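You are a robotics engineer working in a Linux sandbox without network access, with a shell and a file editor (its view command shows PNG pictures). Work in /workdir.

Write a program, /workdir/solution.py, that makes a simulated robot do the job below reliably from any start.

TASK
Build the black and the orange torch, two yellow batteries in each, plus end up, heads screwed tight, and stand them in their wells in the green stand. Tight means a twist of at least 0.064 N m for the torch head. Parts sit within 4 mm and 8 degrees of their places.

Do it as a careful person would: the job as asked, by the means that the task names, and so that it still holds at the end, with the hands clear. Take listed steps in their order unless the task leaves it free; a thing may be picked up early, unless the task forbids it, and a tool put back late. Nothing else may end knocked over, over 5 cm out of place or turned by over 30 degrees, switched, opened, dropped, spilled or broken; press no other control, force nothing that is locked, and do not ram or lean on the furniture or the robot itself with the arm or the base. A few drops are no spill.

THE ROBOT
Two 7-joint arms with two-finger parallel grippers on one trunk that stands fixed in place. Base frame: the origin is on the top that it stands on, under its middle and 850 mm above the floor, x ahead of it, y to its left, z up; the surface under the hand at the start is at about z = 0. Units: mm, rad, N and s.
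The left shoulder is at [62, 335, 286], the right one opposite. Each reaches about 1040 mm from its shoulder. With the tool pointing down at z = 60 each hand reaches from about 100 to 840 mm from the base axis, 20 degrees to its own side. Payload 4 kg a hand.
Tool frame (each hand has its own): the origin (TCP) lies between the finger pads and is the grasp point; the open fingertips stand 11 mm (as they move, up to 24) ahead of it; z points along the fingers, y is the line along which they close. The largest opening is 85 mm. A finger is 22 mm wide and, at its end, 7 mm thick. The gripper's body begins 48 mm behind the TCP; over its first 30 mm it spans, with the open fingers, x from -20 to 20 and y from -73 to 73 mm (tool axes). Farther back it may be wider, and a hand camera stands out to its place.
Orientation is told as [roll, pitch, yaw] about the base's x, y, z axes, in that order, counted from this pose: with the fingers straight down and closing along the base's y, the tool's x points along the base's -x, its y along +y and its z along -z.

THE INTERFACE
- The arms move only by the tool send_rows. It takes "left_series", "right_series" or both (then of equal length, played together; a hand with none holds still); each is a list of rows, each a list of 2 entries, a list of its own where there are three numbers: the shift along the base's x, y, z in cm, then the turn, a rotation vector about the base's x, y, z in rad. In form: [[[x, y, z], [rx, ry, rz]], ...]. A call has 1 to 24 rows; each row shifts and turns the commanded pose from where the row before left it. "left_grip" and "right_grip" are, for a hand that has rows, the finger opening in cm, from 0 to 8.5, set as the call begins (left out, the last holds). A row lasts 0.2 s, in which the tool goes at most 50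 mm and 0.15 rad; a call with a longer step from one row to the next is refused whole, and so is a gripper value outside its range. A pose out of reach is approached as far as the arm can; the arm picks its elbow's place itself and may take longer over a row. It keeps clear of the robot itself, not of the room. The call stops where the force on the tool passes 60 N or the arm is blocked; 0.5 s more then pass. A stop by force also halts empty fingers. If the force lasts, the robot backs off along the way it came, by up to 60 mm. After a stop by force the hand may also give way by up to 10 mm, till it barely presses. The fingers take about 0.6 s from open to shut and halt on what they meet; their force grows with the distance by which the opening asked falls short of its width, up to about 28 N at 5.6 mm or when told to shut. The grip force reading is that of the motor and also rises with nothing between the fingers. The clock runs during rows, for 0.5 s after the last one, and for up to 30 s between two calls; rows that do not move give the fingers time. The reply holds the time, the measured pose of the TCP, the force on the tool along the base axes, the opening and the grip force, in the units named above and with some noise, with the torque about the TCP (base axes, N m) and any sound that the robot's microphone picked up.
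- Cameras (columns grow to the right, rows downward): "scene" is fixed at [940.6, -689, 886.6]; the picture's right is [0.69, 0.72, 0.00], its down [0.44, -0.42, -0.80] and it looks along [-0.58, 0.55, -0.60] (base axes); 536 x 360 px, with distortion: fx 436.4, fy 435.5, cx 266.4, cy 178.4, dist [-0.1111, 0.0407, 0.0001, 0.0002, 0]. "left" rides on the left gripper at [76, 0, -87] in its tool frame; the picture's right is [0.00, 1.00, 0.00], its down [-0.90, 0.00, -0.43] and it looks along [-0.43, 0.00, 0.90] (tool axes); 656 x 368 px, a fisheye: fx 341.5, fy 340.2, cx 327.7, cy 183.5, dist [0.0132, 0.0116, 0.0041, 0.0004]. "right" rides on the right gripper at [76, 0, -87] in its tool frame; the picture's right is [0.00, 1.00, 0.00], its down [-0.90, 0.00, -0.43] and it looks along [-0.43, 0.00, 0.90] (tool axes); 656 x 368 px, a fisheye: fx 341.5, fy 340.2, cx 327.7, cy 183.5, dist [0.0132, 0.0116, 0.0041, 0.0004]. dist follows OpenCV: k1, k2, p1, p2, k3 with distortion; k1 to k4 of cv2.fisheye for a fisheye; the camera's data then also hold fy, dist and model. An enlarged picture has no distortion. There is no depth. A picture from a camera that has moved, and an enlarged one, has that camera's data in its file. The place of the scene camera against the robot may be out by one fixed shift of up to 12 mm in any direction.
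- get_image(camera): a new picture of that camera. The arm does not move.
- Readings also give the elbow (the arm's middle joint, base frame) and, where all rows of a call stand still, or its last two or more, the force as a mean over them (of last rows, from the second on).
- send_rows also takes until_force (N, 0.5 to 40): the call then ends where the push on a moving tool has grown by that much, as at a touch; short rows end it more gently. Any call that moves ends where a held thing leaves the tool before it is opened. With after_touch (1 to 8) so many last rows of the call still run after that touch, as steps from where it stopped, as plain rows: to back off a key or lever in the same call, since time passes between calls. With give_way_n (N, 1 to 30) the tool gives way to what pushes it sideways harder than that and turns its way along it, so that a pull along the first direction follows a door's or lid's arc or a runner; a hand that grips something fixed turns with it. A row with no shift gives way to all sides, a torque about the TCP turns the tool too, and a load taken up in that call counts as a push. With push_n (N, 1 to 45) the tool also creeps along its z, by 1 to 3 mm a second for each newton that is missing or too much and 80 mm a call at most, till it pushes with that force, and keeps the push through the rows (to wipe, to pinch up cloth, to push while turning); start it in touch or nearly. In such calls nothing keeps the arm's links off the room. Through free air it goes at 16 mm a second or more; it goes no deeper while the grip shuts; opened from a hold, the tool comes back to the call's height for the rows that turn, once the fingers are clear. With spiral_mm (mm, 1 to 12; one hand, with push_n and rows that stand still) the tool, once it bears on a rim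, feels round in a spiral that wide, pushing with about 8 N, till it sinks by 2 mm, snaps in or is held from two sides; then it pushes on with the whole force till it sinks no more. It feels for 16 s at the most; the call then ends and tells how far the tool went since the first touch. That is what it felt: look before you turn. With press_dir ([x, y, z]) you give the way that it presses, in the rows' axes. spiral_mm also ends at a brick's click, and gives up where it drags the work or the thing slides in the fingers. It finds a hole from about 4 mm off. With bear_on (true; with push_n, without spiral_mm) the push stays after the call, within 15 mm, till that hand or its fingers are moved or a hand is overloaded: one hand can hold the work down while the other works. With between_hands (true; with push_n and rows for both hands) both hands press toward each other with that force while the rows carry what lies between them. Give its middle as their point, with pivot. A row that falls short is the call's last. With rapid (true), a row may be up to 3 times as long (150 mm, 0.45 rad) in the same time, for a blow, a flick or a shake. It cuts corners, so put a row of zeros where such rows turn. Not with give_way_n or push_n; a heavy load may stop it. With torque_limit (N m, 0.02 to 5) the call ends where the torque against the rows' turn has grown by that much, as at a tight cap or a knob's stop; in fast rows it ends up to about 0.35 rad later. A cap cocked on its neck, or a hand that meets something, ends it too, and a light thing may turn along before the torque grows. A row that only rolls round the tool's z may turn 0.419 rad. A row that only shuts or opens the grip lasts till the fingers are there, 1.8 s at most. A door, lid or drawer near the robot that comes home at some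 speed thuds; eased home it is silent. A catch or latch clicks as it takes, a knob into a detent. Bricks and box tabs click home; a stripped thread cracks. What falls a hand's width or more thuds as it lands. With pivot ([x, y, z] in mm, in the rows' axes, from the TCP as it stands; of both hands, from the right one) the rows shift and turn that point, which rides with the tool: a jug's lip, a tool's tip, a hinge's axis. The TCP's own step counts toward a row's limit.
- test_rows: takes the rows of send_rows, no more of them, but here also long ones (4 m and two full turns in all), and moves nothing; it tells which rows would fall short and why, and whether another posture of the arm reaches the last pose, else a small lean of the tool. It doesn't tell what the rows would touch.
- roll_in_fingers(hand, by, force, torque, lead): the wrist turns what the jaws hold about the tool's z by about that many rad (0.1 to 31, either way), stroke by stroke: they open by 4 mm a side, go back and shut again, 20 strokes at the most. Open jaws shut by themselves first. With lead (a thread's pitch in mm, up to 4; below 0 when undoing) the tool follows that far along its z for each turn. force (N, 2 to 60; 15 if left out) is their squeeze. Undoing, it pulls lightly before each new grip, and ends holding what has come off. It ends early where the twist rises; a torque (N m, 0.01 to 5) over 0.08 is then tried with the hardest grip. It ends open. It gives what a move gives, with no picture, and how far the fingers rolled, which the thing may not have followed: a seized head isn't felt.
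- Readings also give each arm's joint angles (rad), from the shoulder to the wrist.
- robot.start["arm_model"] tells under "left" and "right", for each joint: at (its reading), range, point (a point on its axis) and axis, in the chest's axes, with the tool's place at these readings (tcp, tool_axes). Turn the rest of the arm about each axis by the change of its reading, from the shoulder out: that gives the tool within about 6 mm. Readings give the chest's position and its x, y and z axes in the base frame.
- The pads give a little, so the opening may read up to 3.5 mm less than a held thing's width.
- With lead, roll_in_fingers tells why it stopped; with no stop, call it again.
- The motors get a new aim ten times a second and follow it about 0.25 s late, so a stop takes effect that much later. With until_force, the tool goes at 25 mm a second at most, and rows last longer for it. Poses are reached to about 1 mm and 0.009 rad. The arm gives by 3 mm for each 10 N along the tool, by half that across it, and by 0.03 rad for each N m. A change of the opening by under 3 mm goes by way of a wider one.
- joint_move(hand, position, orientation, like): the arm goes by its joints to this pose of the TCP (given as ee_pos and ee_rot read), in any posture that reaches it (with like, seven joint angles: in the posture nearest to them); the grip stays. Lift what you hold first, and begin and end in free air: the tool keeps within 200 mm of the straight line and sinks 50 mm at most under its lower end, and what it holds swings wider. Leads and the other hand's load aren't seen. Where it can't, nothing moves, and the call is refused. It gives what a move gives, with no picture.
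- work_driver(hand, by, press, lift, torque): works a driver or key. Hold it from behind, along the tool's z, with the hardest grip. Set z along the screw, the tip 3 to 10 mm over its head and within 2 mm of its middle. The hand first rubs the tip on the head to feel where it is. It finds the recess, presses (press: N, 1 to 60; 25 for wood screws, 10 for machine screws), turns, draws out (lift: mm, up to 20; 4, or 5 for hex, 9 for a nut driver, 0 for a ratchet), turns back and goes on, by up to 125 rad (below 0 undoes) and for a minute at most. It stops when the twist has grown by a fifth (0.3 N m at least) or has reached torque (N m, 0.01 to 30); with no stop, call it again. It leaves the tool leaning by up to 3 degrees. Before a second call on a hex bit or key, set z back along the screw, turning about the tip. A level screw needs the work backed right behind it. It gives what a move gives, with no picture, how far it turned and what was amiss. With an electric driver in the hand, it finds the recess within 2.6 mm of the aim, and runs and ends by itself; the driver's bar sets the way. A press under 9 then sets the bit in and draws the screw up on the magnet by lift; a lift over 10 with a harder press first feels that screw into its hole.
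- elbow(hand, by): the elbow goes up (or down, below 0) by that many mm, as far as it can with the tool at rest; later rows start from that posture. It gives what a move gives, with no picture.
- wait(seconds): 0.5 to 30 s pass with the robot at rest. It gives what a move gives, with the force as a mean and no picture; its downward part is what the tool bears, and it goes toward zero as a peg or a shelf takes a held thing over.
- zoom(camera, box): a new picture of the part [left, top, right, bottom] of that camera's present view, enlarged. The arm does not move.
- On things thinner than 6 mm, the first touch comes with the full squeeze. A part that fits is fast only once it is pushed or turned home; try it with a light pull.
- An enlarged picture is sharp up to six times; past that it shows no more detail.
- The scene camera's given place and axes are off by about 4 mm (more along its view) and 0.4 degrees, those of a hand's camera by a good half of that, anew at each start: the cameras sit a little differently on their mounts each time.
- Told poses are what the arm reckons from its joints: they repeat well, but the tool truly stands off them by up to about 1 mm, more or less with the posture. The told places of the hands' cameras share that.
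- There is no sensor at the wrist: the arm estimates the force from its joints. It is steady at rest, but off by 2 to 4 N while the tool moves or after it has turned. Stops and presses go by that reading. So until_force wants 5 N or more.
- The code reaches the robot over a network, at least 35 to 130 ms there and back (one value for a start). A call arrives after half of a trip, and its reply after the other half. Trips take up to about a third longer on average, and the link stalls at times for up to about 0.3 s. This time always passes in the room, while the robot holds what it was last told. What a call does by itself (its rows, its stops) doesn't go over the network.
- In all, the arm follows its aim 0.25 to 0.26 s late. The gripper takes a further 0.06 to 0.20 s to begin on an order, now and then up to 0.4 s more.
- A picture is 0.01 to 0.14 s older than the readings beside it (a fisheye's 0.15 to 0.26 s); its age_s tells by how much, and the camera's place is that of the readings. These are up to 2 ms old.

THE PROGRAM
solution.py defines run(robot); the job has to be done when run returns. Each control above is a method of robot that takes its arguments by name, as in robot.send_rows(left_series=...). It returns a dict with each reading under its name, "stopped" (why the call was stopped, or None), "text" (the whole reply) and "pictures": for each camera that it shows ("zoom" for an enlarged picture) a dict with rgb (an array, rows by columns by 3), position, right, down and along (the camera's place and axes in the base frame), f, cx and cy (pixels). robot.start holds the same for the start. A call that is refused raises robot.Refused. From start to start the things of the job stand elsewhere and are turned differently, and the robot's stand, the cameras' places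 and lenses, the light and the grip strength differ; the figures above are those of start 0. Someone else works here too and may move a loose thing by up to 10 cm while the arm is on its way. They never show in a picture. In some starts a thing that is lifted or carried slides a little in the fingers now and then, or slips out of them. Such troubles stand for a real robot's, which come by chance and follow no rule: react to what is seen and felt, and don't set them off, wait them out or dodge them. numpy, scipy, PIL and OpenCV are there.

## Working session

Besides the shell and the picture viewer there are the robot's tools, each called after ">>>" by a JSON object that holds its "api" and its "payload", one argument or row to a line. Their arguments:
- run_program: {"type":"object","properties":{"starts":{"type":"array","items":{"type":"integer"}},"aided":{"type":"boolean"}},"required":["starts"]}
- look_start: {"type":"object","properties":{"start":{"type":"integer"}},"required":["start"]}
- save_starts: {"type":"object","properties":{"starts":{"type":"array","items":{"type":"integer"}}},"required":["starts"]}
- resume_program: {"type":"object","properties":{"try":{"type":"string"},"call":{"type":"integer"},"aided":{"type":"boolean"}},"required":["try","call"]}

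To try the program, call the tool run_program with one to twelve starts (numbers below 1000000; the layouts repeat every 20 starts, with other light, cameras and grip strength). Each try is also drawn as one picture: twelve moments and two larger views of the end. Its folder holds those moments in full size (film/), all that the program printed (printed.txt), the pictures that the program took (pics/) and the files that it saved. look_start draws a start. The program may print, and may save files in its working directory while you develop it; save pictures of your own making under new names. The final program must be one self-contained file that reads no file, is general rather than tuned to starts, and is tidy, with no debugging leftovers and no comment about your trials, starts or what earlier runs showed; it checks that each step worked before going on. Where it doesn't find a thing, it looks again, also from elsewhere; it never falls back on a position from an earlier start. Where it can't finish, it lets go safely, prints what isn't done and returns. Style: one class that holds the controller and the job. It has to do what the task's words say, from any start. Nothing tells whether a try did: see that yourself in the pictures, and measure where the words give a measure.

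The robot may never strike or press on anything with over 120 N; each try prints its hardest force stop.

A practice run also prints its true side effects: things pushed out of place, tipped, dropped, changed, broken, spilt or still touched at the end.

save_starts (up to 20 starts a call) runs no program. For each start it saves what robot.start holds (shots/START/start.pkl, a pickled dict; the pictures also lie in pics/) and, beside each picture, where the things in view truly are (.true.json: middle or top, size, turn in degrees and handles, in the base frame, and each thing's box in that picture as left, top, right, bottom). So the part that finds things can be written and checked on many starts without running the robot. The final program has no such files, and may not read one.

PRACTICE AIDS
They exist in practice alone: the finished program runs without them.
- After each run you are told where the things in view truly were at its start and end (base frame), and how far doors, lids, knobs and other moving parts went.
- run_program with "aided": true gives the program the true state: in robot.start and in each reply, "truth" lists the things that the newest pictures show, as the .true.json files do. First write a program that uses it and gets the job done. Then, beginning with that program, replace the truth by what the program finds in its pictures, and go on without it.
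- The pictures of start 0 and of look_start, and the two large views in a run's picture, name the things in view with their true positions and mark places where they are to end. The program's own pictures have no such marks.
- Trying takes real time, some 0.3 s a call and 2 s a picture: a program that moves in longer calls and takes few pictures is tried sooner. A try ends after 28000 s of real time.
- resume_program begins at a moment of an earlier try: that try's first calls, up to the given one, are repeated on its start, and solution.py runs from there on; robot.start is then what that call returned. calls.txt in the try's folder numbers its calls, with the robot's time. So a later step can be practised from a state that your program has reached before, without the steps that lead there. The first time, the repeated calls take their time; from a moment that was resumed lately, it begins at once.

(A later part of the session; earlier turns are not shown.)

```bash
cd /workdir && cat src/b_vision.py
```

```text
# Vision. A view is a picture with its camera's lens, place ('eye') and axes.

def project(view, points):
    """The pixels (..., 2) at which a view shows points."""
    x, y, z = np.moveaxis((points - view['eye']) @ view['axes'], -1, 0)
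    k = view.get('dist')
    if view.get('model') == 'fisheye':
        r = np.hypot(x, y) + 1e-9
        t = np.minimum(np.arctan2(r, z), 1.5)
        scale = t * (1 + k[0] * t ** 2 + k[1] * t ** 4 + k[2] * t ** 6 + k[3] * t ** 8) / r
    else:
        scale = 1 / np.maximum(z, 1.0)
        if k is not None:
            r2 = np.minimum((x * x + y * y) * scale ** 2, 2.0)
            scale = scale * (1 + k[0] * r2 + k[1] * r2 ** 2)
    return np.stack([view['cx'] + view['f'] * x * scale, view['cy'] + view.get('fy', view['f']) * y * scale], -1)


def pixels_per_mm(view, point):
    return view['f'] / norm(point - view['eye'])


def inside(view, pixels):
    rows, columns = view['rgb'].shape[:2]
    return np.all((pixels >= 2) & (pixels <= [columns - 3, rows - 3]), axis=-1)


def sample(image, pixels):
    """The image's values at pixels (n, m, 2)."""
    pixels = pixels.astype(np.float32)
    return cv2.remap(image, pixels[..., 0], pixels[..., 1], cv2.INTER_LINEAR, borderMode=cv2.BORDER_REPLICATE)


def sample_planes(planes, plane, pixels):
    """The values at pixels (n, m, 2), each of the n rows in its own colour plane."""
    values = np.empty(pixels.shape[:2], np.float32)
    for index in np.unique(plane):
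        values[plane == index] = sample(planes[index], pixels[plane == index])
    return values


def colour_planes(rgb):
    """Brightness, yellowness and orangeness of a picture."""
    red, green, blue = cv2.split(cv2.GaussianBlur(rgb.astype(np.float32), (0, 0), 1.0))
    return [0.5 * np.log((red + green + blue) / 3 + 12),
            (np.minimum(red, green) - blue) / (np.minimum(red, green) + blue + 30),
            (red - green) / (red + green + 30)]


def colour_map(view, height):
    """Where each colour shows on a level over the bench, on a 2 mm grid: the places, and a mask for each colour."""
    x, y = np.meshgrid(np.arange(-150.0, 800, 2), np.arange(-750.0, 800, 2), indexing='ij')
    places = np.dstack([x, y, np.full_like(x, height)])
    pixels = project(view, places)
    shown = inside(view, pixels)
    if not shown.any():
        return places, dict.fromkeys(('yellow', 'orange', 'green', 'black'), shown)
    rgb = sample(view['rgb'], pixels).astype(np.float32)
    bench = rgb[shown]
    white = np.median(bench[bench.min(axis=1) >= np.percentile(bench.min(axis=1), 70)], axis=0) + 1
    hue, saturation, value = cv2.split(cv2.cvtColor(rgb / white, cv2.COLOR_RGB2HSV))
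    vivid = shown & (saturation > 0.4) & (value > 0.15)
    return places, {'yellow': vivid & (hue > 33) & (hue < 58), 'orange': vivid & (hue > 8) & (hue <= 33),
                    'green': shown & (saturation > 0.22) & (value > 0.15) & (hue > 100) & (hue < 175),
                    'black': shown & (value < 0.45) & (saturation < 0.4)}


def behind(eye, points, spheres):
    """Which points are hidden from eye by any of the spheres."""
    sight, centres = (points - eye)[..., None, :], spheres[:, :3] - eye
    nearest = sight * np.clip(dot(sight, centres) / dot(sight, sight), 0, 1)[..., None]
    return np.any(norm(nearest - centres) < spheres[:, 3], axis=-1)


def hidden(view, points):
    """Which points the fingers of the camera's own hand, or the view's 'cover' of spheres, hide."""
    if 'tcp' not in view:
        return np.zeros(len(points), bool)
    half, tip = view['opening'] / 2, fingertip(view['opening'])
    eye, ends = (view['eye'] - view['tcp']) @ view['tool'], (points - view['tcp']) @ view['tool']
    lengths = np.minimum(np.linspace(50, 160, 40)[:, None], norm(ends - eye))
    x, y, z = np.moveaxis(eye + unit(ends - eye) * lengths[..., None], -1, 0)
    pad = (np.abs(x) < 12.5) & (np.abs(y) > half - 0.7) & (np.abs(y) < half + 15) & (z < tip + 1.5)
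    link = (np.abs(x) < 21) & (np.abs(y) > half - 8) & (np.abs(y) < 75) & (z < tip - 38)
    return np.any(pad | link, axis=0) | behind(view['eye'], points, view.get('cover', np.zeros((0, 4))))


def contour(outline, top, axis, eye):
    """The points of an outline that face eye: places, tangents, outward directions, planes and signs."""
    toward = across(eye - top + 1e-6, axis)
    sideways = np.cross(axis, toward)
    distance, height = dot(eye - top, toward), dot(eye - top, axis)
    pieces = [(np.zeros((0, 3)),) * 3 + (np.zeros(0, int),) * 2]
    for kind, radius, level, plane, sign, *more in outline:
        flank = np.arccos(radius / max(distance, radius))
        facing = 1 if level > -15 else -1
        face_shows = facing * (height - level) > 0.25 * distance
        if kind == 'ring' and face_shows:
            first, last = 0.05, 2 * np.pi - 0.05
        elif kind in ('near', 'hint') and face_shows:
            first, last = -1.3, 1.3
        elif kind == 'end' and facing * (height - level) > 0:
            first, last = flank + 0.2, 2 * np.pi - flank - 0.2
        elif kind in ('end', 'band', 'side') and flank > 0.6:
            first, last = 0.15 - flank, flank - 0.15
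        else:
            continue
        if kind == 'side':
            count = int(min((level - more[0]) * distance / np.hypot(distance, height), 40))
            angles, levels = np.repeat([-flank, flank], count), np.tile(np.linspace(level, more[0], count), 2)
        else:
            angles = np.linspace(first, last, int((last - first) * max(radius, 6) / 1.3))
            levels = np.full(len(angles), level)
        radial = np.outer(np.cos(angles), toward) + np.outer(np.sin(angles), sideways)
        if kind == 'ring' and more:
            depth, mouth = more
            sight = radius * radial + (distance * toward - radius * radial) * depth / abs(height - level)
            radial, levels = radial[norm(sight) < mouth], levels[norm(sight) < mouth]
        tangent = 0 * radial + axis if kind == 'side' else np.cross(axis, radial)
        out = {'band': 0 * radial - axis, 'end': radial + facing * axis}.get(kind, radial)
        pieces.append((top + np.outer(levels, axis) + radius * radial, tangent, out,
                       np.full(len(out), plane), np.full(len(out), sign)))
    return [np.concatenate(column) for column in zip(*pieces)]


def contour_in(view, outline, top, axis):
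    """The contour's points that a view shows, with their pixels, pixel normals, planes and signs."""
    points, tangent, out, plane, sign = contour(outline, top, axis, view['eye'])
    pixels = project(view, points)
    normal = unit(project(view, points + 0.1 * tangent) - pixels)[:, ::-1] * [1, -1]
    normal *= np.sign(dot(normal, project(view, points + 0.1 * out) - pixels))[:, None]
    shown = inside(view, pixels) & ~hidden(view, points)
    return points[shown], pixels[shown], normal[shown], plane[shown], sign[shown]


def match(view, outline, guesses, blur):
    """Tries guesses (top, axis, shifts) of an outline's place. Returns the best one's score, top and axis.

    Each point counts for it where it lies on an edge that is blur (mm) wide, and against it where not.
    """
    width = max(1.0, blur * pixels_per_mm(view, guesses[0][0]))
    planes = {row[3]: cv2.GaussianBlur(view['planes'][row[3]], (0, 0), 0.7 * width) for row in outline}
    best = -np.inf, guesses[0][0], guesses[0][1]
    for top, axis, shifts in guesses:
        points, _, normal, plane, sign = contour_in(view, outline, top, axis)
        if len(points) < 20:
            continue
        pixels, step = project(view, points[:, None] + shifts), width * normal[:, None]
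        slope = sample_planes(planes, plane, pixels + step) - sample_planes(planes, plane, pixels - step)
        slope = np.where(sign[:, None] == 0, np.abs(slope), slope * sign[:, None])
        scores = np.sum(np.tanh(slope / 0.15) - 0.3, axis=0)
        if scores.max() > best[0]:
            best = scores.max(), top + shifts[np.argmax(scores)], axis
    return best


def edge_points(view, outline, top, axis, reach):
    """The strongest edge within reach (mm) of each contour point: points, normals, edge pixels, strengths."""
    points, pixels, normal, plane, sign = contour_in(view, [row for row in outline if row[0] != 'hint'], top, axis)
    width = max(3.0, reach * pixels_per_mm(view, top))
    steps = np.arange(-width - 1.5, width + 1.51, 0.5)
    values = sample_planes(view['planes'], plane, pixels[:, None] + steps[None, :, None] * normal[:, None])
    slope = values[:, 6:] - values[:, :-6]
    slope = np.where(sign[:, None] == 0, np.abs(slope), slope * sign[:, None])
    best = np.argmax(slope * (1 - 0.4 * (steps[3:-3] / width) ** 2), axis=1)
    return points, normal, pixels + steps[3:-3][best][:, None] * normal, slope[np.arange(len(points)), best]


def remounted(view, error):
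    """The view with its camera shifted (mm) and turned (rad) in the tool frame."""
    tool = view['tool']
    return dict(view, eye=view['eye'] + tool @ error[:3], axes=turn(tool @ error[3:]) @ view['axes'])


MOUNT_SPREAD = np.array([3.0, 2.5, 4.5, 0.004, 0.004, 0.004])


@dataclass
class Fit:
    """Where an outline was found, the share of it that lies on edges, and so many points in all."""
    top: np.ndarray
    axis: np.ndarray
    share: float
    count: int
    mount: np.ndarray

    @property
    def score(self):
        return (self.share - 0.55) * self.count


def fit(views, outline, top, axis, shifts, turns, mount=False, reaches=(1.5, 0.8, 0.5)):
    """Fits an outline to the edges in views, from top and axis.

    The three shifts (mm) and two turns (rotation vectors) tell by about how much it may be off.
    With mount, the camera's error of mounting is fitted too.
    """
    def unpack(x):
        seen = [remounted(view, x[5:] * MOUNT_SPREAD) for view in views] if mount else views
        return top + x[:3] @ shifts, turn(x[3:5] @ turns), seen

    def misses(x, matches):
        centre, rotation, seen = unpack(x)
        return np.concatenate([dot(project(view, centre + local @ rotation.T) - found, normal) / scale
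                               for view, (local, normal, found, scale) in zip(seen, matches)])

    def cost(x, matches, spread):
        miss = misses(x, matches) / spread
        return np.concatenate([0.3 * np.sign(miss) * np.sqrt(np.log1p(miss ** 2)), x])

    x = np.zeros(11 if mount else 5)
    for reach in reaches:
        centre, rotation, seen = unpack(x)
        matches, count = [], 0
        for view in seen:
            points, normal, found, strength = edge_points(view, outline, centre, rotation @ axis, reach)
            good = strength > 0.025
            count += len(points)
            matches.append(((points[good] - centre) @ rotation, normal[good], found[good], pixels_per_mm(view, centre)))
        x = least_squares(cost, x, args=(matches, 0.3 * reach), x_scale='jac', max_nfev=25).x
    centre, rotation, _ = unpack(x)
    tolerance = max(0.4, norm(views[0]['eye'] - centre) / 600)
    share = np.sum(np.abs(misses(x, matches)) < tolerance) / max(count, 40)
    return Fit(centre, rotation @ axis, share, count, x[5:] * MOUNT_SPREAD if mount else np.zeros(6))


def fit_standing(view, outline, top, axis, span, doubt=0.2):
    """Finds an outline of known level and axis within span (mm) of where it is expected.

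    doubt tells by about how much its level may seem to be off.
    """
    plane, sight, start = square_to(axis), unit(top - view['eye']), top
    for reach, step in ((span, 1.2), (2.0, 0.5)):
        start = match(view, outline, [(start, axis, grid(*(reach * plane), step=step))], step)[1]
    found = fit([view], outline, start, axis, np.vstack([20 * plane, doubt * sight]), 0.002 * plane)
    sight = found.top - view['eye']
    return replace(found, top=found.top + sight * dot(top - found.top, axis) / dot(sight, axis))


def fit_lying(view, outline, top, axis, length, span, sweep):
    """Finds the outline of a lying part within span (mm) and sweep (rad) of where it is expected."""
    for reach, arc, step in ((span, sweep, 1.5), (3.0, 5 / length, 0.7)):
        middle, shifts = top - axis * length / 2, grid([reach, 0, 0], [0, reach, 0], step=step)
        axes = turn(grid(arc * UP, step=3 * step / length)) @ axis
        _, top, axis = match(view, outline, [(middle + a * length / 2, a, shifts) for a in axes], step)
    return fit([view], outline, top, axis, np.diag([20, 20, 0.7]), np.array([0.3 * UP, 0.02 * np.cross(UP, axis)]))


def fit_mount(views, tops, outline, axis):
    """How a hand's camera is off on its mount, from views in which an outline of known level seemed to be at tops.

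    Returns the outline's fit, with that error.
    """
    def misses(x):
        seen = [(project(remounted(view, x[3:] * MOUNT_SPREAD), tops[0] + x[:3]) - project(view, top))
                / (0.2 * pixels_per_mm(view, top)) for view, top in zip(views, tops)]
        return np.concatenate(seen + [x[3:], [x[:3] @ axis / 0.3]])

    x = least_squares(misses, np.zeros(9), loss='soft_l1', f_scale=2).x
    plane, error = square_to(axis), x[3:] * MOUNT_SPREAD
    found = fit([remounted(view, error) for view in views], outline, tops[0] + x[:3], axis,
                np.vstack([20 * plane, 0.3 * axis]), 0.005 * plane, mount=True, reaches=(2.0, 1.2, 0.8, 0.5))
    return replace(found, mount=error + found.mount)


def find_tab(view, top, axis):
    """The direction of the brass tab on a barrel's rim, which lies over its switch; None if it does not show."""
    directions = around(axis, 180)
    points = top + np.array([14.5, 15.2])[:, None, None] * directions
    green = sample(view['rgb'], project(view, points))[..., 1].astype(float).min(axis=0)
    green[hidden(view, points[0])] = np.median(green)
    smooth = np.convolve(np.tile(green, 3), np.hanning(11)[1:-1] / 5, 'same')[180:360]
    peak = np.argmax(smooth)
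    if smooth[peak] < 1.3 * np.median(green) + 5:
        return None
    weights = np.maximum(green - (smooth[peak] + np.median(green)) / 2, 0) * (directions @ directions[peak] > 0.95)
    return unit(weights @ directions)


# The things of the job

@dataclass(eq=False)
class Part:
    """A round part, told by the middle of its top face and the direction from its foot to its top.

    top is None while its place is not known; it is then sought from `near` on. key is the direction of a
    barrel's switch, sunk how deep the part sits in something, turned how far a head has been screwed on, and
    missed where a close look did not show the part.
    """
    colour: str
    kind: str
    top: np.ndarray = None
    axis: np.ndarray = field(default_factory=UP.copy)
    key: np.ndarray = None
    sunk: float = 0.0
    turned: float = 0.0
    near: np.ndarray = None
    missed: list = field(default_factory=list)

    def __str__(self):
        return f'{self.colour} {self.kind}'

    @property
    def radius(self):
        return SIZES[self.kind][0]

    @property
    def length(self):
        return SIZES[self.kind][1]

    @property
    def middle(self):
        return self.top - self.axis * self.length / 2

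    @property
    def foot(self):
        return self.top - self.axis * self.length

    @property
    def lying(self):
        return abs(self.axis[2]) < 0.7

    @property
    def way_out(self):
        return self.axis if self.sunk else UP

    @property
    def outline(self):
        """What shows of the part: of one that sits in something, only its top."""
        shown = {'barrel': 'rim'}.get(self.kind, 'lens') if self.sunk else self.kind
        return OUTLINES[f'{self.colour} {shown}']

    def lose(self, near=None):
        self.near, self.top, self.sunk, self.turned = self.middle if near is None else near, None, 0.0, 0.0

    def spheres(self):
        first, last = self.radius * 0.7, self.length - self.radius * 0.7
        levels = np.linspace(first, max(first, last), int(1.5 * self.length / self.radius) + 1)
        return np.column_stack([self.top - np.outer(levels, self.axis), np.full(len(levels), self.radius * 1.1)])

    def carried(self, position, axes):
        """This part, which is told in the tool frame, in the base frame."""
        return replace(self, top=position + axes @ self.top, axis=axes @ self.axis,
                       key=None if self.key is None else axes @ self.key)

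    def gripped(self, position, axes):
        """This part in the frame of a tool at this pose."""
        return self.carried(-axes.T @ position, axes.T)

    def tool_poses(self, top, axis, keys):
        """Tool poses that bring this part, told in the tool frame, to top and axis, turned toward each of keys."""
        key = square_to(self.axis)[0] if self.key is None else self.key
        axes = frame(axis, keys) @ frame(self.axis, key).T
        return top - axes @ self.top, axes


@dataclass
class Seat:
    """Where a part is to go: a mouth with its outline (None for the bare bench), and how deep the foot goes in.

    In a firm seat the part comes to bear; in another it is let go as far down as the fingers can take it.
    key is the direction in which a barrel's switch has to point.
    """
    outline: str
    top: np.ndarray
    axis: np.ndarray
    depth: float
    firm: bool
    key: np.ndarray = None


@dataclass
class Grasp:
    hand: str
    position: np.ndarray
    axes: np.ndarray
    opening: float
    direct: bool


class Trouble(Exception):
    """A step did not work."""


class Missing(Trouble):
    """A part is nowhere to be seen."""
```

```bash
cd /workdir && cat src/c_control.py
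```

```text
class TorchBuilder:
    """The controller of both arms, and the job."""

    def __init__(self, robot):
        self.robot = robot
        self.state = robot.start
        self.held = dict.fromkeys(HANDS)        # the part in each hand
        self.hold = dict.fromkeys(HANDS)        # and how it sits there, in the tool frame
        self.parked = set()
        self.parts = []
        self.boxes = MAST
        self.wells, self.tube, self.nest = {}, None, None
        self.shoulder, self.roll_sign, self.camera = {}, {}, {}
        for hand in HANDS:
            model = robot.start['arm_model'][hand]
            joints, tcp = np.array(model['point']), np.array(model['tcp'])
            self.shoulder[hand] = joints[0] * [1, 1, 0] + robot.start['chest position']
            self.links = norm(np.array([joints[3] - joints[1], joints[5] - joints[3], tcp - joints[5]]))
            self.roll_sign[hand] = np.sign(np.dot(model['axis'][6], tcp - joints[5]))
            view, tool = self.make_view('scene', robot.start['pictures'][hand]), self.axes(hand)
            self.camera[hand] = dict(view, eye=(view['eye'] - self.position(hand)) @ tool, axes=tool.T @ view['axes'])
        self.camera['scene'] = self.make_view('scene', robot.start['pictures']['scene'])

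    # Readings

    def call(self, control, **arguments):
        try:
            reply = getattr(self.robot, control)(**arguments)
        except self.robot.Refused as refusal:
            raise Trouble(f'{control} was refused: {refusal}') from None
        self.state = {**self.state, **reply}
        return reply

    def position(self, hand):
        return np.array(self.state[hand + '_ee_pos'], float)

    def axes(self, hand):
        return Rotation.from_euler('xyz', self.state[hand + '_ee_rot']).as_matrix() @ TOOL_DOWN

    def opening(self, hand):
        return self.state[hand + '_grip_width']

    def load(self, hand):
        """The part in the hand, where it now is."""
        return self.hold[hand].carried(self.position(hand), self.axes(hand))

    def holder(self, part):
        return next((hand for hand in HANDS if self.held[hand] is part), None)

    # Pictures

    def lens_at(self, hand, position, axes):
        """What the hand's camera would be at this pose of the tool, on which it rides."""
        mount = self.camera[hand]
        return dict(mount, tcp=position, tool=axes, opening=self.opening(hand), eye=position + axes @ mount['eye'],
                    axes=axes @ mount['axes'])

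    def lens(self, camera):
        return self.lens_at(camera, self.position(camera), self.axes(camera)) if camera in HANDS else self.camera[camera]

    def make_view(self, camera, picture):
        view = dict(picture, planes=colour_planes(picture['rgb']))
        if camera in HANDS:
            lens = self.lens(camera)
            return dict(view, **{name: lens[name] for name in ('tcp', 'tool', 'opening', 'eye', 'axes')})
        axes = Rotation.from_matrix(np.column_stack([picture[k] for k in ('right', 'down', 'along')])).as_matrix()
        return dict(view, eye=np.array(picture['position'], float), axes=axes)

    def picture(self, camera):
        return self.make_view(camera, self.call('get_image', camera=camera)['pictures'][camera])

    def close_up(self, camera, points, margin):
        """An enlarged picture of what lies within margin (mm) of the points."""
        lens, points = self.lens(camera), np.reshape(points, (-1, 3))
        size = np.array(lens['rgb'].shape[1::-1])
        pixels, spare = project(lens, points), margin * pixels_per_mm(lens, points)[:, None]
        low, high = np.clip([(pixels - spare).min(axis=0), (pixels + spare).max(axis=0)], 0, size)
        half = np.clip(max(high - low) / 2, size[0] / 12, size[1] / 2 - 1)
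        middle = np.clip((low + high) / 2, half, size - half - 1)
        box = [int(v) for v in (*(middle - half), *(middle + half))]
        return self.make_view(camera, self.call('zoom', camera=camera, box=box)['pictures']['zoom'])

    # Reach and clearance

    def posture(self, hand, position, along):
        """Elbow, wrist and forearm direction, elbow up, for TCP positions and tool directions."""
        upper, fore, tool = self.links
        wrist = position - tool * along
        span = wrist - self.shoulder[hand]
        length = norm(span)[..., None]
        ahead = (upper ** 2 - fore ** 2 + length ** 2) / (2 * length)
        rise = np.sqrt(np.maximum(upper ** 2 - ahead ** 2, 0))
        elbow = self.shoulder[hand] + ahead * unit(span) + rise * across(UP, unit(span))
        return elbow, wrist, unit(wrist - elbow)

    def roll(self, hand, position, axes):
        """The angle of the last joint at this pose; it is zero where the camera faces away from the arm."""
        along = axes[..., 2]
        return angle_about(along, self.posture(hand, position, along)[2], axes[..., 0])

    def present_roll(self, hand):
        roll = self.roll(hand, self.position(hand), self.axes(hand))
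        joint = self.roll_sign[hand] * self.state[hand + '_joint angles'][6]
        return roll + 2 * np.pi * np.round((joint - roll) / (2 * np.pi))

    def rolled(self, hand, position, along, roll):
        """The tool's axes for a direction and an angle of the last joint."""
        zero = across(self.posture(hand, position, along)[2], along)
        roll = np.asarray(roll)[..., None]
        return frame(along, np.cos(roll) * zero + np.sin(roll) * np.cross(along, zero))

    def planned_joints(self, hand):
        """The joint angles with which the arm would have its elbow up at the present pose."""
        position, along, sign = self.position(hand), self.axes(hand)[:, 2], self.roll_sign[hand]
        elbow, wrist, fore = self.posture(hand, position, along)
        upper, out = unit(elbow - self.shoulder[hand]), across(wrist - self.shoulder[hand], UP)
        twist = angle_about(fore, np.cross(upper, fore), np.cross(fore, along))
        return np.array([-sign * np.arctan2(out[1], out[0]), np.arctan2(upper @ out, upper[2]), 0, angle(upper, fore),
                         sign * twist, angle(fore, along), sign * self.present_roll(hand)])

    def reach_margin(self, hand, position, axes):
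        """How far (roughly in mm) the poses are from the limits of the shoulder, the elbow and the wrist."""
        along = axes[..., 2]
        elbow, wrist, fore = self.posture(hand, position, along)
        span = wrist - self.shoulder[hand]
        length, bend = norm(span), angle(fore, along)
        twist = angle(np.cross(elbow - self.shoulder[hand], fore), np.cross(fore, along))
        return np.min([length - 252, self.links[0] + self.links[1] - 18 - length, 200 * (1.98 - bend),
                       200 * (bend - 0.3), 200 * (1.9 - twist), norm(span[..., :2]) - 110,
                       200 * (2.4 - np.abs(np.arctan2(span[..., 1], span[..., 0])))], axis=0)

    def in_reach(self, hand, position, axes, margin=4.0):
        return (self.reach_margin(hand, position, axes) > margin) & (np.abs(self.roll(hand, position, axes)) < ROLL_LIMIT)

    def arm_spheres(self, hand, position, axes, opening, elbow=None):
        """Spheres (..., n, 4) that cover the hand and, as the last ones, the arm's links at these poses."""
        planned, wrist, _ = self.posture(hand, position, axes[..., 2])
        joints = np.stack(np.broadcast_arrays(wrist, planned if elbow is None else elbow, self.shoulder[hand]), axis=-2)
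        centres = ARM[:, :3] @ joints
        links = np.concatenate([centres, np.broadcast_to(ARM[:, 3:], centres.shape[:-1] + (1,))], axis=-1)
        return np.concatenate([placed(hand_spheres(opening), position, axes), links], axis=-2)

    def loose_spheres(self, ignore=()):
        return [part.spheres() for part in self.parts
                if part.top is not None and part not in ignore and not self.holder(part)]

    def clearance(self, hand, position, axes, opening, ignore=(), load=None, other_arm=False):
        """The least gap from the arm, and from a load (a part in the tool frame), to all else."""
        spheres = self.arm_spheres(hand, position, axes, opening)
        gap = box_gaps(spheres[..., :-len(ARM), :], MOUNTS)
        if load:
            spheres = np.concatenate([spheres, placed(load.spheres(), position, axes)], axis=-2)
        gap = np.min([gap, box_gaps(spheres, self.boxes), (spheres[..., 2] - spheres[..., 3]).min(axis=-1)], axis=0)
        things = self.loose_spheres(ignore)
        if other_arm:
            other = OTHER[hand]
            arm = self.arm_spheres(other, self.position(other), self.axes(other), self.opening(other),
                                   np.array(self.state[other + '_elbow']))
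            things.append(arm + [0, 0, 0, 15])
        return np.minimum(gap, sphere_gaps(spheres, np.concatenate(things))) if things else gap

    def room(self, hand, positions, axes, opening, ignore=(), load=None):
        """The clearance at each of the poses; -inf where one is out of reach."""
        gaps, able = np.full(len(positions), -np.inf), self.in_reach(hand, positions, axes)
        if able.any():
            gaps[able] = self.clearance(hand, positions[able], axes[able], opening, ignore, load)
        return gaps

    def strain(self, hand, positions, axes):
        """A cost for poses near the limits of the arm's reach."""
        return (3 * np.maximum(0, 1 - self.reach_margin(hand, positions, axes) / 40)
                + 2 * np.maximum(0, np.abs(self.roll(hand, positions, axes)) - 2.2))

    def effort(self, hand, positions, axes):
        """A cost of getting to these poses, by which to choose between otherwise equal ones."""
        return (self.strain(hand, positions, axes) + norm(positions - self.position(hand)) / 600 + 1.0 * (hand in self.parked)
                + 0.2 * np.abs(self.roll(hand, positions, axes) - self.present_roll(hand)))

    # Moves

    def play(self, hand, positions, axes, **options):
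        """Sends the rows that lead through these poses. Returns why the robot stopped, or None."""
        self.parked.discard(hand)
        positions = np.vstack([self.position(hand), positions])
        axes = np.concatenate([self.axes(hand)[None], axes])
        turns = Rotation.from_matrix(axes[1:] @ np.swapaxes(axes[:-1], 1, 2)).as_rotvec()
        rows = np.stack([np.diff(positions, axis=0) / 10, turns], axis=1).tolist()
        for first in range(0, len(rows), 24):
            stopped = self.call('send_rows', **{hand + '_series': rows[first:first + 24]}, **options)['stopped']
            self.check_hold(hand)
            if stopped:
                return stopped
        return None

    def line(self, hand, position, axes=None, step=30.0, **options):
        """Moves straight to a pose. Returns why the robot stopped, or None."""
        start, begin = self.position(hand), self.axes(hand)
        rotation = np.zeros(3) if axes is None else Rotation.from_matrix(axes @ begin.T).as_rotvec()
        count = int(max(norm(position - start) / step, norm(rotation) / 0.12)) + 1
        shares = np.arange(1, count + 1)[:, None] / count
        return self.play(hand, start + shares * (position - start), turn(shares * rotation) @ begin, **options)

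    def move(self, hand, position, axes=None, step=30.0):
        """Moves straight to a pose, which nothing should hinder."""
        stopped = self.line(hand, position, axes, step)
        if stopped:
            raise Trouble(f'the {hand} arm was stopped: {stopped}')

    def shift(self, hand, by, step=30.0):
        self.move(hand, self.position(hand) + by, step=step)

    def settle(self, hand, position, axes, along):
        """Moves straight to a pose and works off what is left of the error across a direction."""
        self.move(hand, position, axes)
        for _ in range(2):
            miss = aside(position - self.position(hand), along)
            if norm(miss) < 0.45 and angle(self.axes(hand)[:, 2], axes[:, 2]) < 0.007:
                break
            self.move(hand, self.position(hand) + 0.7 * miss, axes)

    def grip(self, hand, opening):
        if abs(opening - self.opening(hand)) > 2:
            self.call('send_rows', **{hand + '_series': [STILL], hand + '_grip': min(opening, 85.0) / 10})

    def release(self, hand, extra=16.0):
        part, self.held[hand], self.hold[hand] = self.held[hand], None, None
        self.grip(hand, 2 * part.radius + extra)

    def check_hold(self, hand):
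        """Raises if what the hand held has left it."""
        part = self.held[hand]
        if part and (self.opening(hand) < min(2 * part.radius, 33) - 7 or 'left the tool' in str(self.state['stopped'])):
            middle = self.load(hand).middle
            if part.top is None or norm(aside(middle - part.middle, part.axis)) > 15:
                part.lose(middle)
            self.held[hand] = self.hold[hand] = None
            self.call('wait', seconds=2)
            raise Trouble(f'the {part} slipped from the {hand} hand')

    def course(self, hand, corners, along, roll):
        """Poses close together along the corners; the tool turns on the way between the second and the last but one."""
        begin, first = self.axes(hand), self.present_roll(hand)
        legs = norm(np.diff(corners, axis=0))
        tilt = unit(np.cross(begin[:, 2], along)) * angle(begin[:, 2], along)
        turning = abs(roll - first) + norm(tilt)
        middle = legs[1:-1] + 1e-6
        costs = np.concatenate([legs[:1], middle * max(1, 200 * turning / middle.sum()), legs[-1:]]) + 1e-6
        marks = np.concatenate([[0], np.cumsum(costs)])
        at = np.concatenate([np.linspace(a, b, int((b - a) / 18) + 2)[1:] for a, b in zip(marks, marks[1:])])
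        positions = np.column_stack([np.interp(at, marks, corners[:, k]) for k in range(3)])
        shares = np.interp(at, marks[[1, -2]], [0, 1])
        return positions, self.rolled(hand, positions, turn(np.outer(shares, tilt)) @ begin[:, 2],
                                      first + shares * (roll - first))

    def route(self, hand, position, axes):
        """The shortest of some ways to a pose that is in reach and clear all along, or None."""
        start, roll = self.position(hand), self.roll(hand, position, axes)
        ways = []
        for lift in (0, 35, 70, 110, 160, 220, 290, 370):
            level = min(start[2], position[2]) + lift
            ends = [np.append(p[:2], max(p[2], level)) for p in (start, position)]
            height = max(ends[0][2], ends[1][2])
            detours = [[]] + [[[x, y, height]] for x in (180, 270, 360)
                              for y in (start[1], position[1], (start[1] + position[1]) / 2, 0.0)]
            detours += [[[x, start[1], height], [x, position[1], height]] for x in (200, 290, 370)]
            ways += [np.array([start, ends[0], *detour, ends[1], position]) for detour in detours]
        ways.sort(key=lambda way: norm(np.diff(way, axis=0)).sum() + 40 * len(way))

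        def gaps(*poses):
            return self.clearance(hand, *poses, self.opening(hand), load=self.hold[hand], other_arm=True)

        ends = np.array([start, position]), np.array([self.axes(hand), axes])
        end_gaps, end_margins = gaps(*ends), self.reach_margin(hand, *ends)
        narrow = None
        for way in ways:
            positions, turned = self.course(hand, way, axes[:, 2], roll)
            away = norm(positions[:, None] - ends[0])
            least_margin = np.minimum(0, (end_margins - 5 + 0.1 * away).min(axis=1))
            if np.any(self.reach_margin(hand, positions, turned) < least_margin):
                continue
            least_gap = (end_gaps - 1.5 + 0.12 * np.maximum(away - 60, 0)).min(axis=1)
            found = gaps(positions, turned)
            if np.all(found >= np.minimum(25, least_gap)):
                return positions, turned
            if narrow is None and np.all(found >= np.minimum(12, least_gap)):
                narrow = positions, turned
        return narrow

    def straighten(self, hand):
        """Brings the elbow up again where it has drifted aside, if the tool has room to sway as it does so."""
        position, axes, joints = self.position(hand), self.axes(hand), self.planned_joints(hand)
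        drift = np.abs(joints - self.state[hand + '_joint angles']).max()
        if drift < 0.35 or not self.in_reach(hand, position, axes, margin=0):
            return
        if self.clearance(hand, position, axes, self.opening(hand), load=self.hold[hand], other_arm=True) > 8 + 45 * drift ** 2:
            try:
                self.call('joint_move', hand=hand, position=position.tolist(), like=joints.tolist(),
                          orientation=Rotation.from_matrix(axes @ TOOL_DOWN).as_euler('xyz').tolist())
            except Trouble as trouble:
                print(trouble)
            self.check_hold(hand)

    def follow(self, hand, positions, axes):
        """Plays a course of close poses in rows of a safe length."""
        positions = np.vstack([self.position(hand), positions])
        turns = Rotation.from_matrix(np.concatenate([self.axes(hand)[None], axes]))
        steps = np.maximum(norm(np.diff(positions, axis=0)) / (32 if self.held[hand] else 44),
                           (turns[1:] * turns[:-1].inv()).magnitude() / 0.135) + 1e-6
        marks = np.concatenate([[0], np.cumsum(steps)])
        count = int(marks[-1] + 1) + 1
        weights = np.minimum(1, (np.minimum(np.arange(count), np.arange(count)[::-1]) + 1) / 2)
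        at = np.minimum(np.cumsum(weights) / weights.sum(), 1) * marks[-1]
        self.straighten(hand)
        for stretch in np.array_split(at, count // 13 + 1):
            stopped = self.play(hand, np.column_stack([np.interp(stretch, marks, positions[:, k]) for k in range(3)]),
                                Slerp(marks, turns)(stretch).as_matrix())
            if stopped:
                raise Trouble(f'the {hand} arm was stopped: {stopped}')
            self.straighten(hand)

    def go(self, hand, positions, axes, costs=None):
        """Takes the hand by a clear way to a pose, or to the cheapest of several that it can get to."""
        positions, axes = np.reshape(positions, (-1, 3)), np.reshape(axes, (-1, 3, 3))
        costs = np.zeros(1) if costs is None else costs
        for index in np.argsort(costs)[:min(5, np.isfinite(costs).sum())]:
            for _ in range(3):
                way = self.route(hand, positions[index], axes[index])
                if way is None:
                    break
                self.follow(hand, *way)
                turned = Rotation.from_matrix(axes[index] @ self.axes(hand).T).magnitude()
                if norm(positions[index] - self.position(hand)) < 4 and turned < 0.03:
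                    return index
        raise Trouble(f'no clear way for the {hand} arm')

    def park(self, hand):
        """Takes a hand out of the other's way, to its own side."""
        if hand not in self.parked:
            places = np.array([[x, SIDE[hand] * 580, z] for x in (280.0, 350.0) for z in (300.0, 360.0)])
            along = np.tile(-UP, (len(places), 1))
            axes = self.rolled(hand, places, along, np.full(len(places), np.clip(self.present_roll(hand), -2, 2)))
            self.go(hand, places, axes, np.arange(len(places)))
            self.parked.add(hand)

    def vantage(self, point, directions, distance, hands=HANDS):
        """Takes a camera to look at a point from one of these directions. Returns its hand."""
        options = []
        for hand in (hand for hand in hands if not self.held[hand]):
            sights = [[-np.sin(off), 0, np.cos(off)] for off in (0.05, 0.25, 0.5)]
            axes = np.concatenate([frame(-direction, around(direction, 16)) @ frame(sight, [1, 0, 0]).T
                                   for direction in directions for sight in sights])
            eyes = point + distance * np.repeat(directions, 16 * len(sights), axis=0)
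            positions = eyes - axes @ self.camera[hand]['eye']
            costs = self.effort(hand, positions, axes) + 2 * angle(axes[:, :, 2], -UP)
            best = np.argsort(np.where(self.in_reach(hand, positions, axes), costs, np.inf))[:150]
            positions, axes, costs = positions[best], axes[best], costs[best]
            costs[self.room(hand, positions, axes, self.opening(hand)) < 15] = np.inf
            options.append((costs.min(), hand, positions, axes, costs))
        _, hand, *poses = min(options, key=lambda option: option[0])
        if not np.isfinite(poses[2]).any():
            raise Trouble('no hand can look from there')
        self.park(OTHER[hand])
        self.go(hand, *poses)
        return hand

    def hover(self, hand, position, axes, outline, top, axis):
        """Goes to the pose, or a little to one side of it, so that the camera shows most of an outline."""
        sideways = across(axes[:, 0] - axes[:, 2] * 0.7, UP)
        offsets = np.array([0.0, -25, 25, -50, 50, -75, -100])
        positions, all_axes = position + np.outer(offsets, sideways), np.tile(axes, (len(offsets), 1, 1))
        costs = np.abs(offsets) / 400
        for index, place in enumerate(positions):
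            lens = self.lens_at(hand, place, axes)
            if self.hold[hand]:
                lens['cover'] = self.hold[hand].carried(place, axes).spheres()
            whole = len(contour(outline, top, axis, lens['eye'])[0])
            costs[index] -= 1.5 * len(contour_in(lens, outline, top, axis)[0]) / max(whole, 100)
            costs[index] += 2 * max(0, 0.4 - angle(lens['eye'] - top, axis)) * any(row[0] == 'side' for row in outline)
        gaps = self.room(hand, positions, all_axes, self.opening(hand), load=self.hold[hand])
        costs[(gaps < 12) & (offsets != 0)] = np.inf
        self.go(hand, positions, all_axes, costs)
```

```bash
cd /workdir && cat src/d_find.py
```

```text
    # Finding things

    def find_stand(self):
        """Finds the green stand and from it the bench's furniture. The hands keep high and near the robot."""
        for x in (290.0, 220.0, 150.0):
            for hand in HANDS:
                self.move(hand, self.position(hand) * [0, 1, 1] + [x, 0, 0])
            for camera in ('right', 'left', 'scene'):
                wells = self.spot_wells(camera)
                if wells is not None:
                    return self.lay_out(*wells)
        raise Trouble('the green stand is not to be seen')

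    def spot_wells(self, camera):
        """The middles of the orange and the black well, or None if this camera does not show them."""
        places, masks = colour_map(self.picture(camera), WELL_TOP)
        radius = 2 * np.hypot(*np.mgrid[-20:21, -20:21])
        ring, disc = (np.abs(radius - 23.5) < 4).astype(float), (radius < 40).astype(float)
        rings = (cv2.filter2D(masks['orange'].astype(float), -1, 2 * ring / ring.sum() - 2 * disc / disc.sum())
                 + cv2.filter2D(masks['green'].astype(float), -1, disc / disc.sum()))
        peak = np.unravel_index(np.argmax(rings), rings.shape)
        directions = around(UP, 90)
        cells = np.array(peak)[::-1] + np.linspace(15, 60, 30)[:, None, None] * directions[:, 1::-1]
        toward = directions[np.argmax(np.convolve(np.tile(sample(masks['green'].astype(np.float32), cells).sum(axis=0), 3),
                                                  np.hanning(15), 'same')[90:180])]
        guesses = places[peak] + np.outer([0, WELL_SPACING], toward)
        view = self.close_up(camera, guesses, 50)
        orange, black = (fit_standing(view, OUTLINES[name], guess, UP, 20, doubt=4)
                         for name, guess in zip(('orange well', 'black well'), guesses))
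        if min(orange.share, black.share) < 0.5 or abs(norm(black.top - orange.top) - WELL_SPACING) > 4:
            return None
        return orange.top, black.top

    def lay_out(self, orange, black):
        """Places the bench's furniture from its two wells."""
        origin, yaw = (orange + black) * [0.5, 0.5, 0], angle_about(UP, np.array([0.0, 1.0, 0.0]), black - orange)
        axes = turn(yaw * UP)
        boxes = FURNITURE + [0, 0, 0, 0, yaw, 0]
        boxes[:, :2] = origin[:2] + boxes[:, :2] @ axes[:2, :2].T
        self.boxes = np.vstack([MAST, boxes])
        self.wells = {colour: Seat(colour + ' well', top, UP, WELL_DEPTH, True)
                      for colour, top in (('orange', orange), ('black', black))}
        self.tube = Seat('tube', origin + axes @ TUBE_MOUTH, axes @ unit(TUBE_AXIS), 122 - FINGER_REACH - 4, False)
        self.nest = origin + axes @ NEST

    def calibrate(self, hand, name, top, axis):
        """Works out how the hand's camera sits, from views all round an outline of known level.

        Returns the outline's fit and the views.
        """
        outline, views, tops = OUTLINES[name], [], []
        self.park(OTHER[hand])
        way = 1 if self.present_roll(hand) < 0 else -1
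        for roll, height in ((-2.3, 120), (-1.9, 50), (-0.5, 50), (0.9, 50), (1.3, 120)):
            rises, rolls = (values.ravel() for values in np.meshgrid(np.arange(0.0, 100, 20), [0, -0.25, 0.25]))
            positions = top + np.outer(height + rises, axis)
            axes = self.rolled(hand, positions, 0 * positions - axis, way * roll + rolls)
            clear = self.room(hand, positions, axes, self.opening(hand)) > 12
            if clear.any():
                self.go(hand, positions, axes, np.where(clear, rises / 20 + 2 * np.abs(rolls), np.inf))
                view = self.close_up(hand, top, 36)
                found = fit_standing(view, outline, top, axis, 16, doubt=5)
                if found.share > 0.4:
                    views.append(view)
                    tops.append(top := found.top)
        found = fit_mount(views, tops, outline, axis) if len(views) >= 3 else None
        if found is None or found.share < 0.5:
            raise Trouble(f'the {name} is not to be seen')
        self.camera[hand] = remounted(dict(self.camera[hand], tool=np.eye(3)), found.mount)
        return found, [remounted(view, found.mount) for view in views]

    def support(self, point):
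        """The level of the bench, or of the furniture, under a point."""
        under = beyond_boxes(point, self.boxes)[:2].max(axis=0) < 0
        level = self.boxes[under, 5].max(initial=0)
        return level if level > 20 else 0.0

    def lookouts(self, near):
        """Yields cameras in turn, each from another place: first those that show a point, then all over the bench."""
        yield from (hand for hand in HANDS if hand not in self.parked)
        middle = self.wells['black'].top * [0, 0.5, 0]
        spots = [middle + [x, y, 0] for x in (170, 450) for y in (-60, 220)]
        looks = [(spot, 0 if spot[0] < 300 else 2) for spot in spots] + [(spot, side) for side in (1, 3) for spot in spots]
        if near is not None:
            looks = [(near * [1, 1, 0], side) for side in (2, 0, 1, 3)] + looks
        for spot, side in looks:
            bearings = side * np.pi / 2 + np.array([0, -0.4, 0.4])
            directions = unit(np.column_stack([np.cos(bearings), np.sin(bearings), np.full(3, 1.7)]))
            try:
                yield self.vantage(spot, directions, 440)
            except Trouble:
                continue

    def search(self, wanted):
        """Looks from one place after another until the parts are found."""
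        refused, near = [], wanted[0].near
        for camera in self.lookouts(near):
            view = self.picture(camera)
            places, masks = colour_map(view, 25.0)
            for colour in sorted({part.colour for part in wanted}):
                missing = [part for part in wanted if part.colour == colour]
                if colour == 'black' and near is not None and inside(view, project(view, near * [1, 1, 0])):
                    self.recognise(camera, near * [1, 1, 0] + 45 * UP, missing, 110)
                tries = 0
                for spot in self.patches(places, masks[colour], near, 420 if colour == 'black' else np.inf):
                    missing = [part for part in missing if part.top is None]
                    if not missing or tries == 8:
                        break
                    if not self.explained(view, spot, colour) and sum(norm(spot - other) < 20 for other in refused) < 2:
                        tries += 1
                        if not self.recognise(camera, spot, missing, 16):
                            refused.append(spot)
            wanted = [part for part in wanted if part.top is None]
            if not wanted:
                return
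        raise Missing('not to be found: ' + ', '.join(map(str, wanted)))

    @staticmethod
    def patches(places, mask, near, radius):
        """The middles of the patches in a mask that lie within a radius of near, the likeliest first."""
        cover = cv2.GaussianBlur(mask.astype(np.float32), (0, 0), 3.0)
        rank = np.where(cover > 0.45, cv2.GaussianBlur(cover, (0, 0), 3.0), -np.inf)
        if near is not None:
            away = norm(aside(places - near, UP))
            rank = np.where(away < radius, rank - away / 1500, -np.inf)
        for _ in range(150):
            peak = np.unravel_index(np.argmax(rank), rank.shape)
            if not np.isfinite(rank[peak]):
                return
            yield places[peak]
            rank[max(peak[0] - 13, 0):peak[0] + 14, max(peak[1] - 13, 0):peak[1] + 14] = -np.inf

    def explained(self, view, spot, colour):
        """Whether what shows at a spot is a known part, the furniture or the robot."""
        rises = np.arange(0.0, 430, 6)
        sight = spot + np.outer((rises + 4 - spot[2]) / (view['eye'][2] - spot[2]), view['eye'] - spot)
        boxes = self.boxes[self.boxes[:, 5] > (20 if colour == 'black' else 38)]
        known = [spheres + [0, 0, 0, 5] for spheres in self.loose_spheres()]
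        return (np.any(beyond_boxes(sight, boxes).max(axis=0) < 3) or hidden(view, spot[None])[0]
                or bool(known) and behind(view['eye'], sight[0], np.concatenate(known)))

    def recognise(self, camera, spot, candidates, span):
        """Looks closely at a spot and gives its place to the one of the candidate parts that is there, if any."""
        view = self.close_up(camera, spot, span + 0.7 * max(part.length for part in candidates) + 15)
        ray = (view['eye'] - spot) / (view['eye'] - spot)[2]
        kinds = {part.kind: part for part in candidates if part.top is None}.values()
        floors = sorted({0.0, 36.0 * (self.support(spot + 25 * ray) > 0 or span > 50)})
        others = [other.middle for other in self.parts if other.top is not None and not self.holder(other)]
        results = []
        for axes, enough in (([UP], 0.74), ([-UP], 0.8), (around(UP, 48), 1.0)):
            for part in kinds:
                for floor in floors:
                    found = self.try_poses(view, part, spot, ray, floor, axes, span)
                    middle = found.top - found.axis * part.length / 2
                    if (found.share > 0.62 and abs(self.support(middle) - floor) < 5
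                            and all(norm(other - middle) > 20 for other in others)
                            and sum(norm(place - middle) < 20 for place in part.missed) < 2):
                        results.append((found, part))
            if any(found.share > enough and found.count > 80 for found, _ in results):
                break
        if results:
            found, part = max(results, key=lambda result: result[0].score)
            part.top, part.axis, part.key = found.top, found.axis, None
        return bool(results)

    @staticmethod
    def try_poses(view, part, spot, ray, floor, axes, span):
        """The best fit of a part that rests on a floor, along one of these axes, where the ray through spot meets it."""
        outline, lying, guesses = OUTLINES[str(part)], len(axes) > 1, []
        level = floor + (min(part.radius, 19.0) if part.kind == 'torch' else part.radius) if lying else floor + part.length / 2
        for axis in axes:
            smear = (axis - ray * axis[2]) * part.length / 2 + [1e-3, 0, 0]
            shifts = grid(unit(smear) * max(norm(smear), span), span * np.cross(UP, unit(smear)), step=2.2)
            guesses.append((spot + ray * (level - spot[2]) + axis * part.length / 2, axis, shifts))
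        if lying and span > 50:
            guesses = guesses[::4]
        _, top, axis = match(view, outline, guesses, 2.2)
        if lying:
            return fit_lying(view, outline, top, axis, part.length, 5, 0.15)
        return fit_standing(view, outline, top, axis, 5, doubt=3)

    def examine(self, hand, part):
        """Measures a part anew from close by, and which end is its top; it is lost if it is not about where it was."""
        view = self.close_up(hand, [part.top] if part.sunk else [part.top, part.foot], part.radius + 18)
        fits = [fit_lying(view, part.outline, top, axis, part.length, 14, 0.25) if part.lying
                else replace(fit_standing(view, part.outline, top, axis, 7 if part.sunk else 16), axis=axis)
                for top, axis in [(part.top, part.axis), (part.foot, -part.axis)][:1 if part.sunk else 2]]
        found = max(fits, key=lambda found: found.score)
        if found.share > 0.5:
            part.top, part.axis = found.top, found.axis
            part.key = find_tab(view, part.top, part.axis) if part.kind == 'barrel' and part.axis[2] > 0.7 else None
        elif not (part.sunk and self.confirm(part)):
            part.missed.append(part.middle)
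            part.lose()
            raise Trouble(f'the {part} is not where it was')

    def confirm(self, part):
        """Looks, from up to three sides, whether a part that should sit in something does so."""
        directions = unit(part.axis + 0.45 * around(part.axis, 12))
        for _ in range(3):
            view = self.close_up(self.vantage(part.top, directions, 180), part.top, part.radius + 14)
            found = fit_standing(view, part.outline, part.top, part.axis, 7)
            if found.share > 0.55 and norm(found.top - part.top) < 4.5:
                part.top = found.top
                return True
            directions = directions[angle(directions, view['eye'] - part.top) > 0.5]
        return False

    def sits(self, part, seat, depth):
        """Whether the part is seen to sit in a seat, that deep."""
        part.top, part.axis, part.sunk = seat.top + (part.length - depth) * seat.axis, seat.axis, depth
        if not self.confirm(part):
            part.lose()
        return part.top is not None

    def count_batteries(self, barrel):
        """Looks down the bore: the higher the topmost battery's bright cap, the more of the bore it fills."""
        hand = self.vantage(barrel.top, barrel.axis[None], 170)
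        view = self.close_up(hand, barrel.top, 26)
        found = fit_standing(view, barrel.outline, barrel.top, barrel.axis, 8)
        if found.share < 0.4:
            raise Trouble(f'the {barrel} is not to be seen')
        barrel.top = found.top
        directions, radii = around(barrel.axis, 48), np.arange(0.25, 14, 0.5)
        white = np.median(sample(view['rgb'], project(view, (barrel.top - 14 * barrel.axis + 19.5 * directions)[None]))[..., 1:])
        bore = sample(view['rgb'], project(view, barrel.top + radii[:, None, None] * directions))[..., 1:].mean(axis=-1)
        filled = np.average(np.mean(bore > 0.55 * white, axis=1), weights=radii)
        return int(filled > 0.27) + int(filled > 0.66)

    def gauge(self, hand):
        """Measures how the part now sits in the hand. Returns whether that could be seen."""
        part, pivot, closing = self.load(hand), self.position(hand), self.axes(hand)[:, 1]
        view = self.close_up(hand, [part.top, part.foot], part.radius + 12)
        outline, side = OUTLINES[str(part)], np.cross(closing, part.axis)
        turns = np.array([0.03 * closing, 0.003 * side])
        found = fit([view], outline, part.top, part.axis, np.array([side, 0.2 * closing, 4 * part.axis]), turns,
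                    reaches=(3.0, 1.5, 0.8, 0.5))
        if found.share < 0.7:
            shifts = grid(9 * side, 20 * part.axis, step=1.0)
            guesses = [(pivot + rotation @ (part.top - pivot), rotation @ part.axis, shifts)
                       for rotation in turn(grid(0.45 * closing, step=2 / part.length))]
            _, top, axis = match(view, outline, guesses, 1.0)
            slid = fit([view], outline, top, axis, np.array([4 * side, 0.2 * closing, 4 * axis]), 2 * turns)
            found = slid if slid.share > found.share + 0.1 else found
        if found.share < 0.4:
            return False
        key = find_tab(view, found.top, found.axis) if part.kind == 'barrel' else None
        part = replace(part, top=found.top, axis=found.axis, key=part.key if key is None else key)
        self.hold[hand] = part.gripped(pivot, self.axes(hand))
        return True
```

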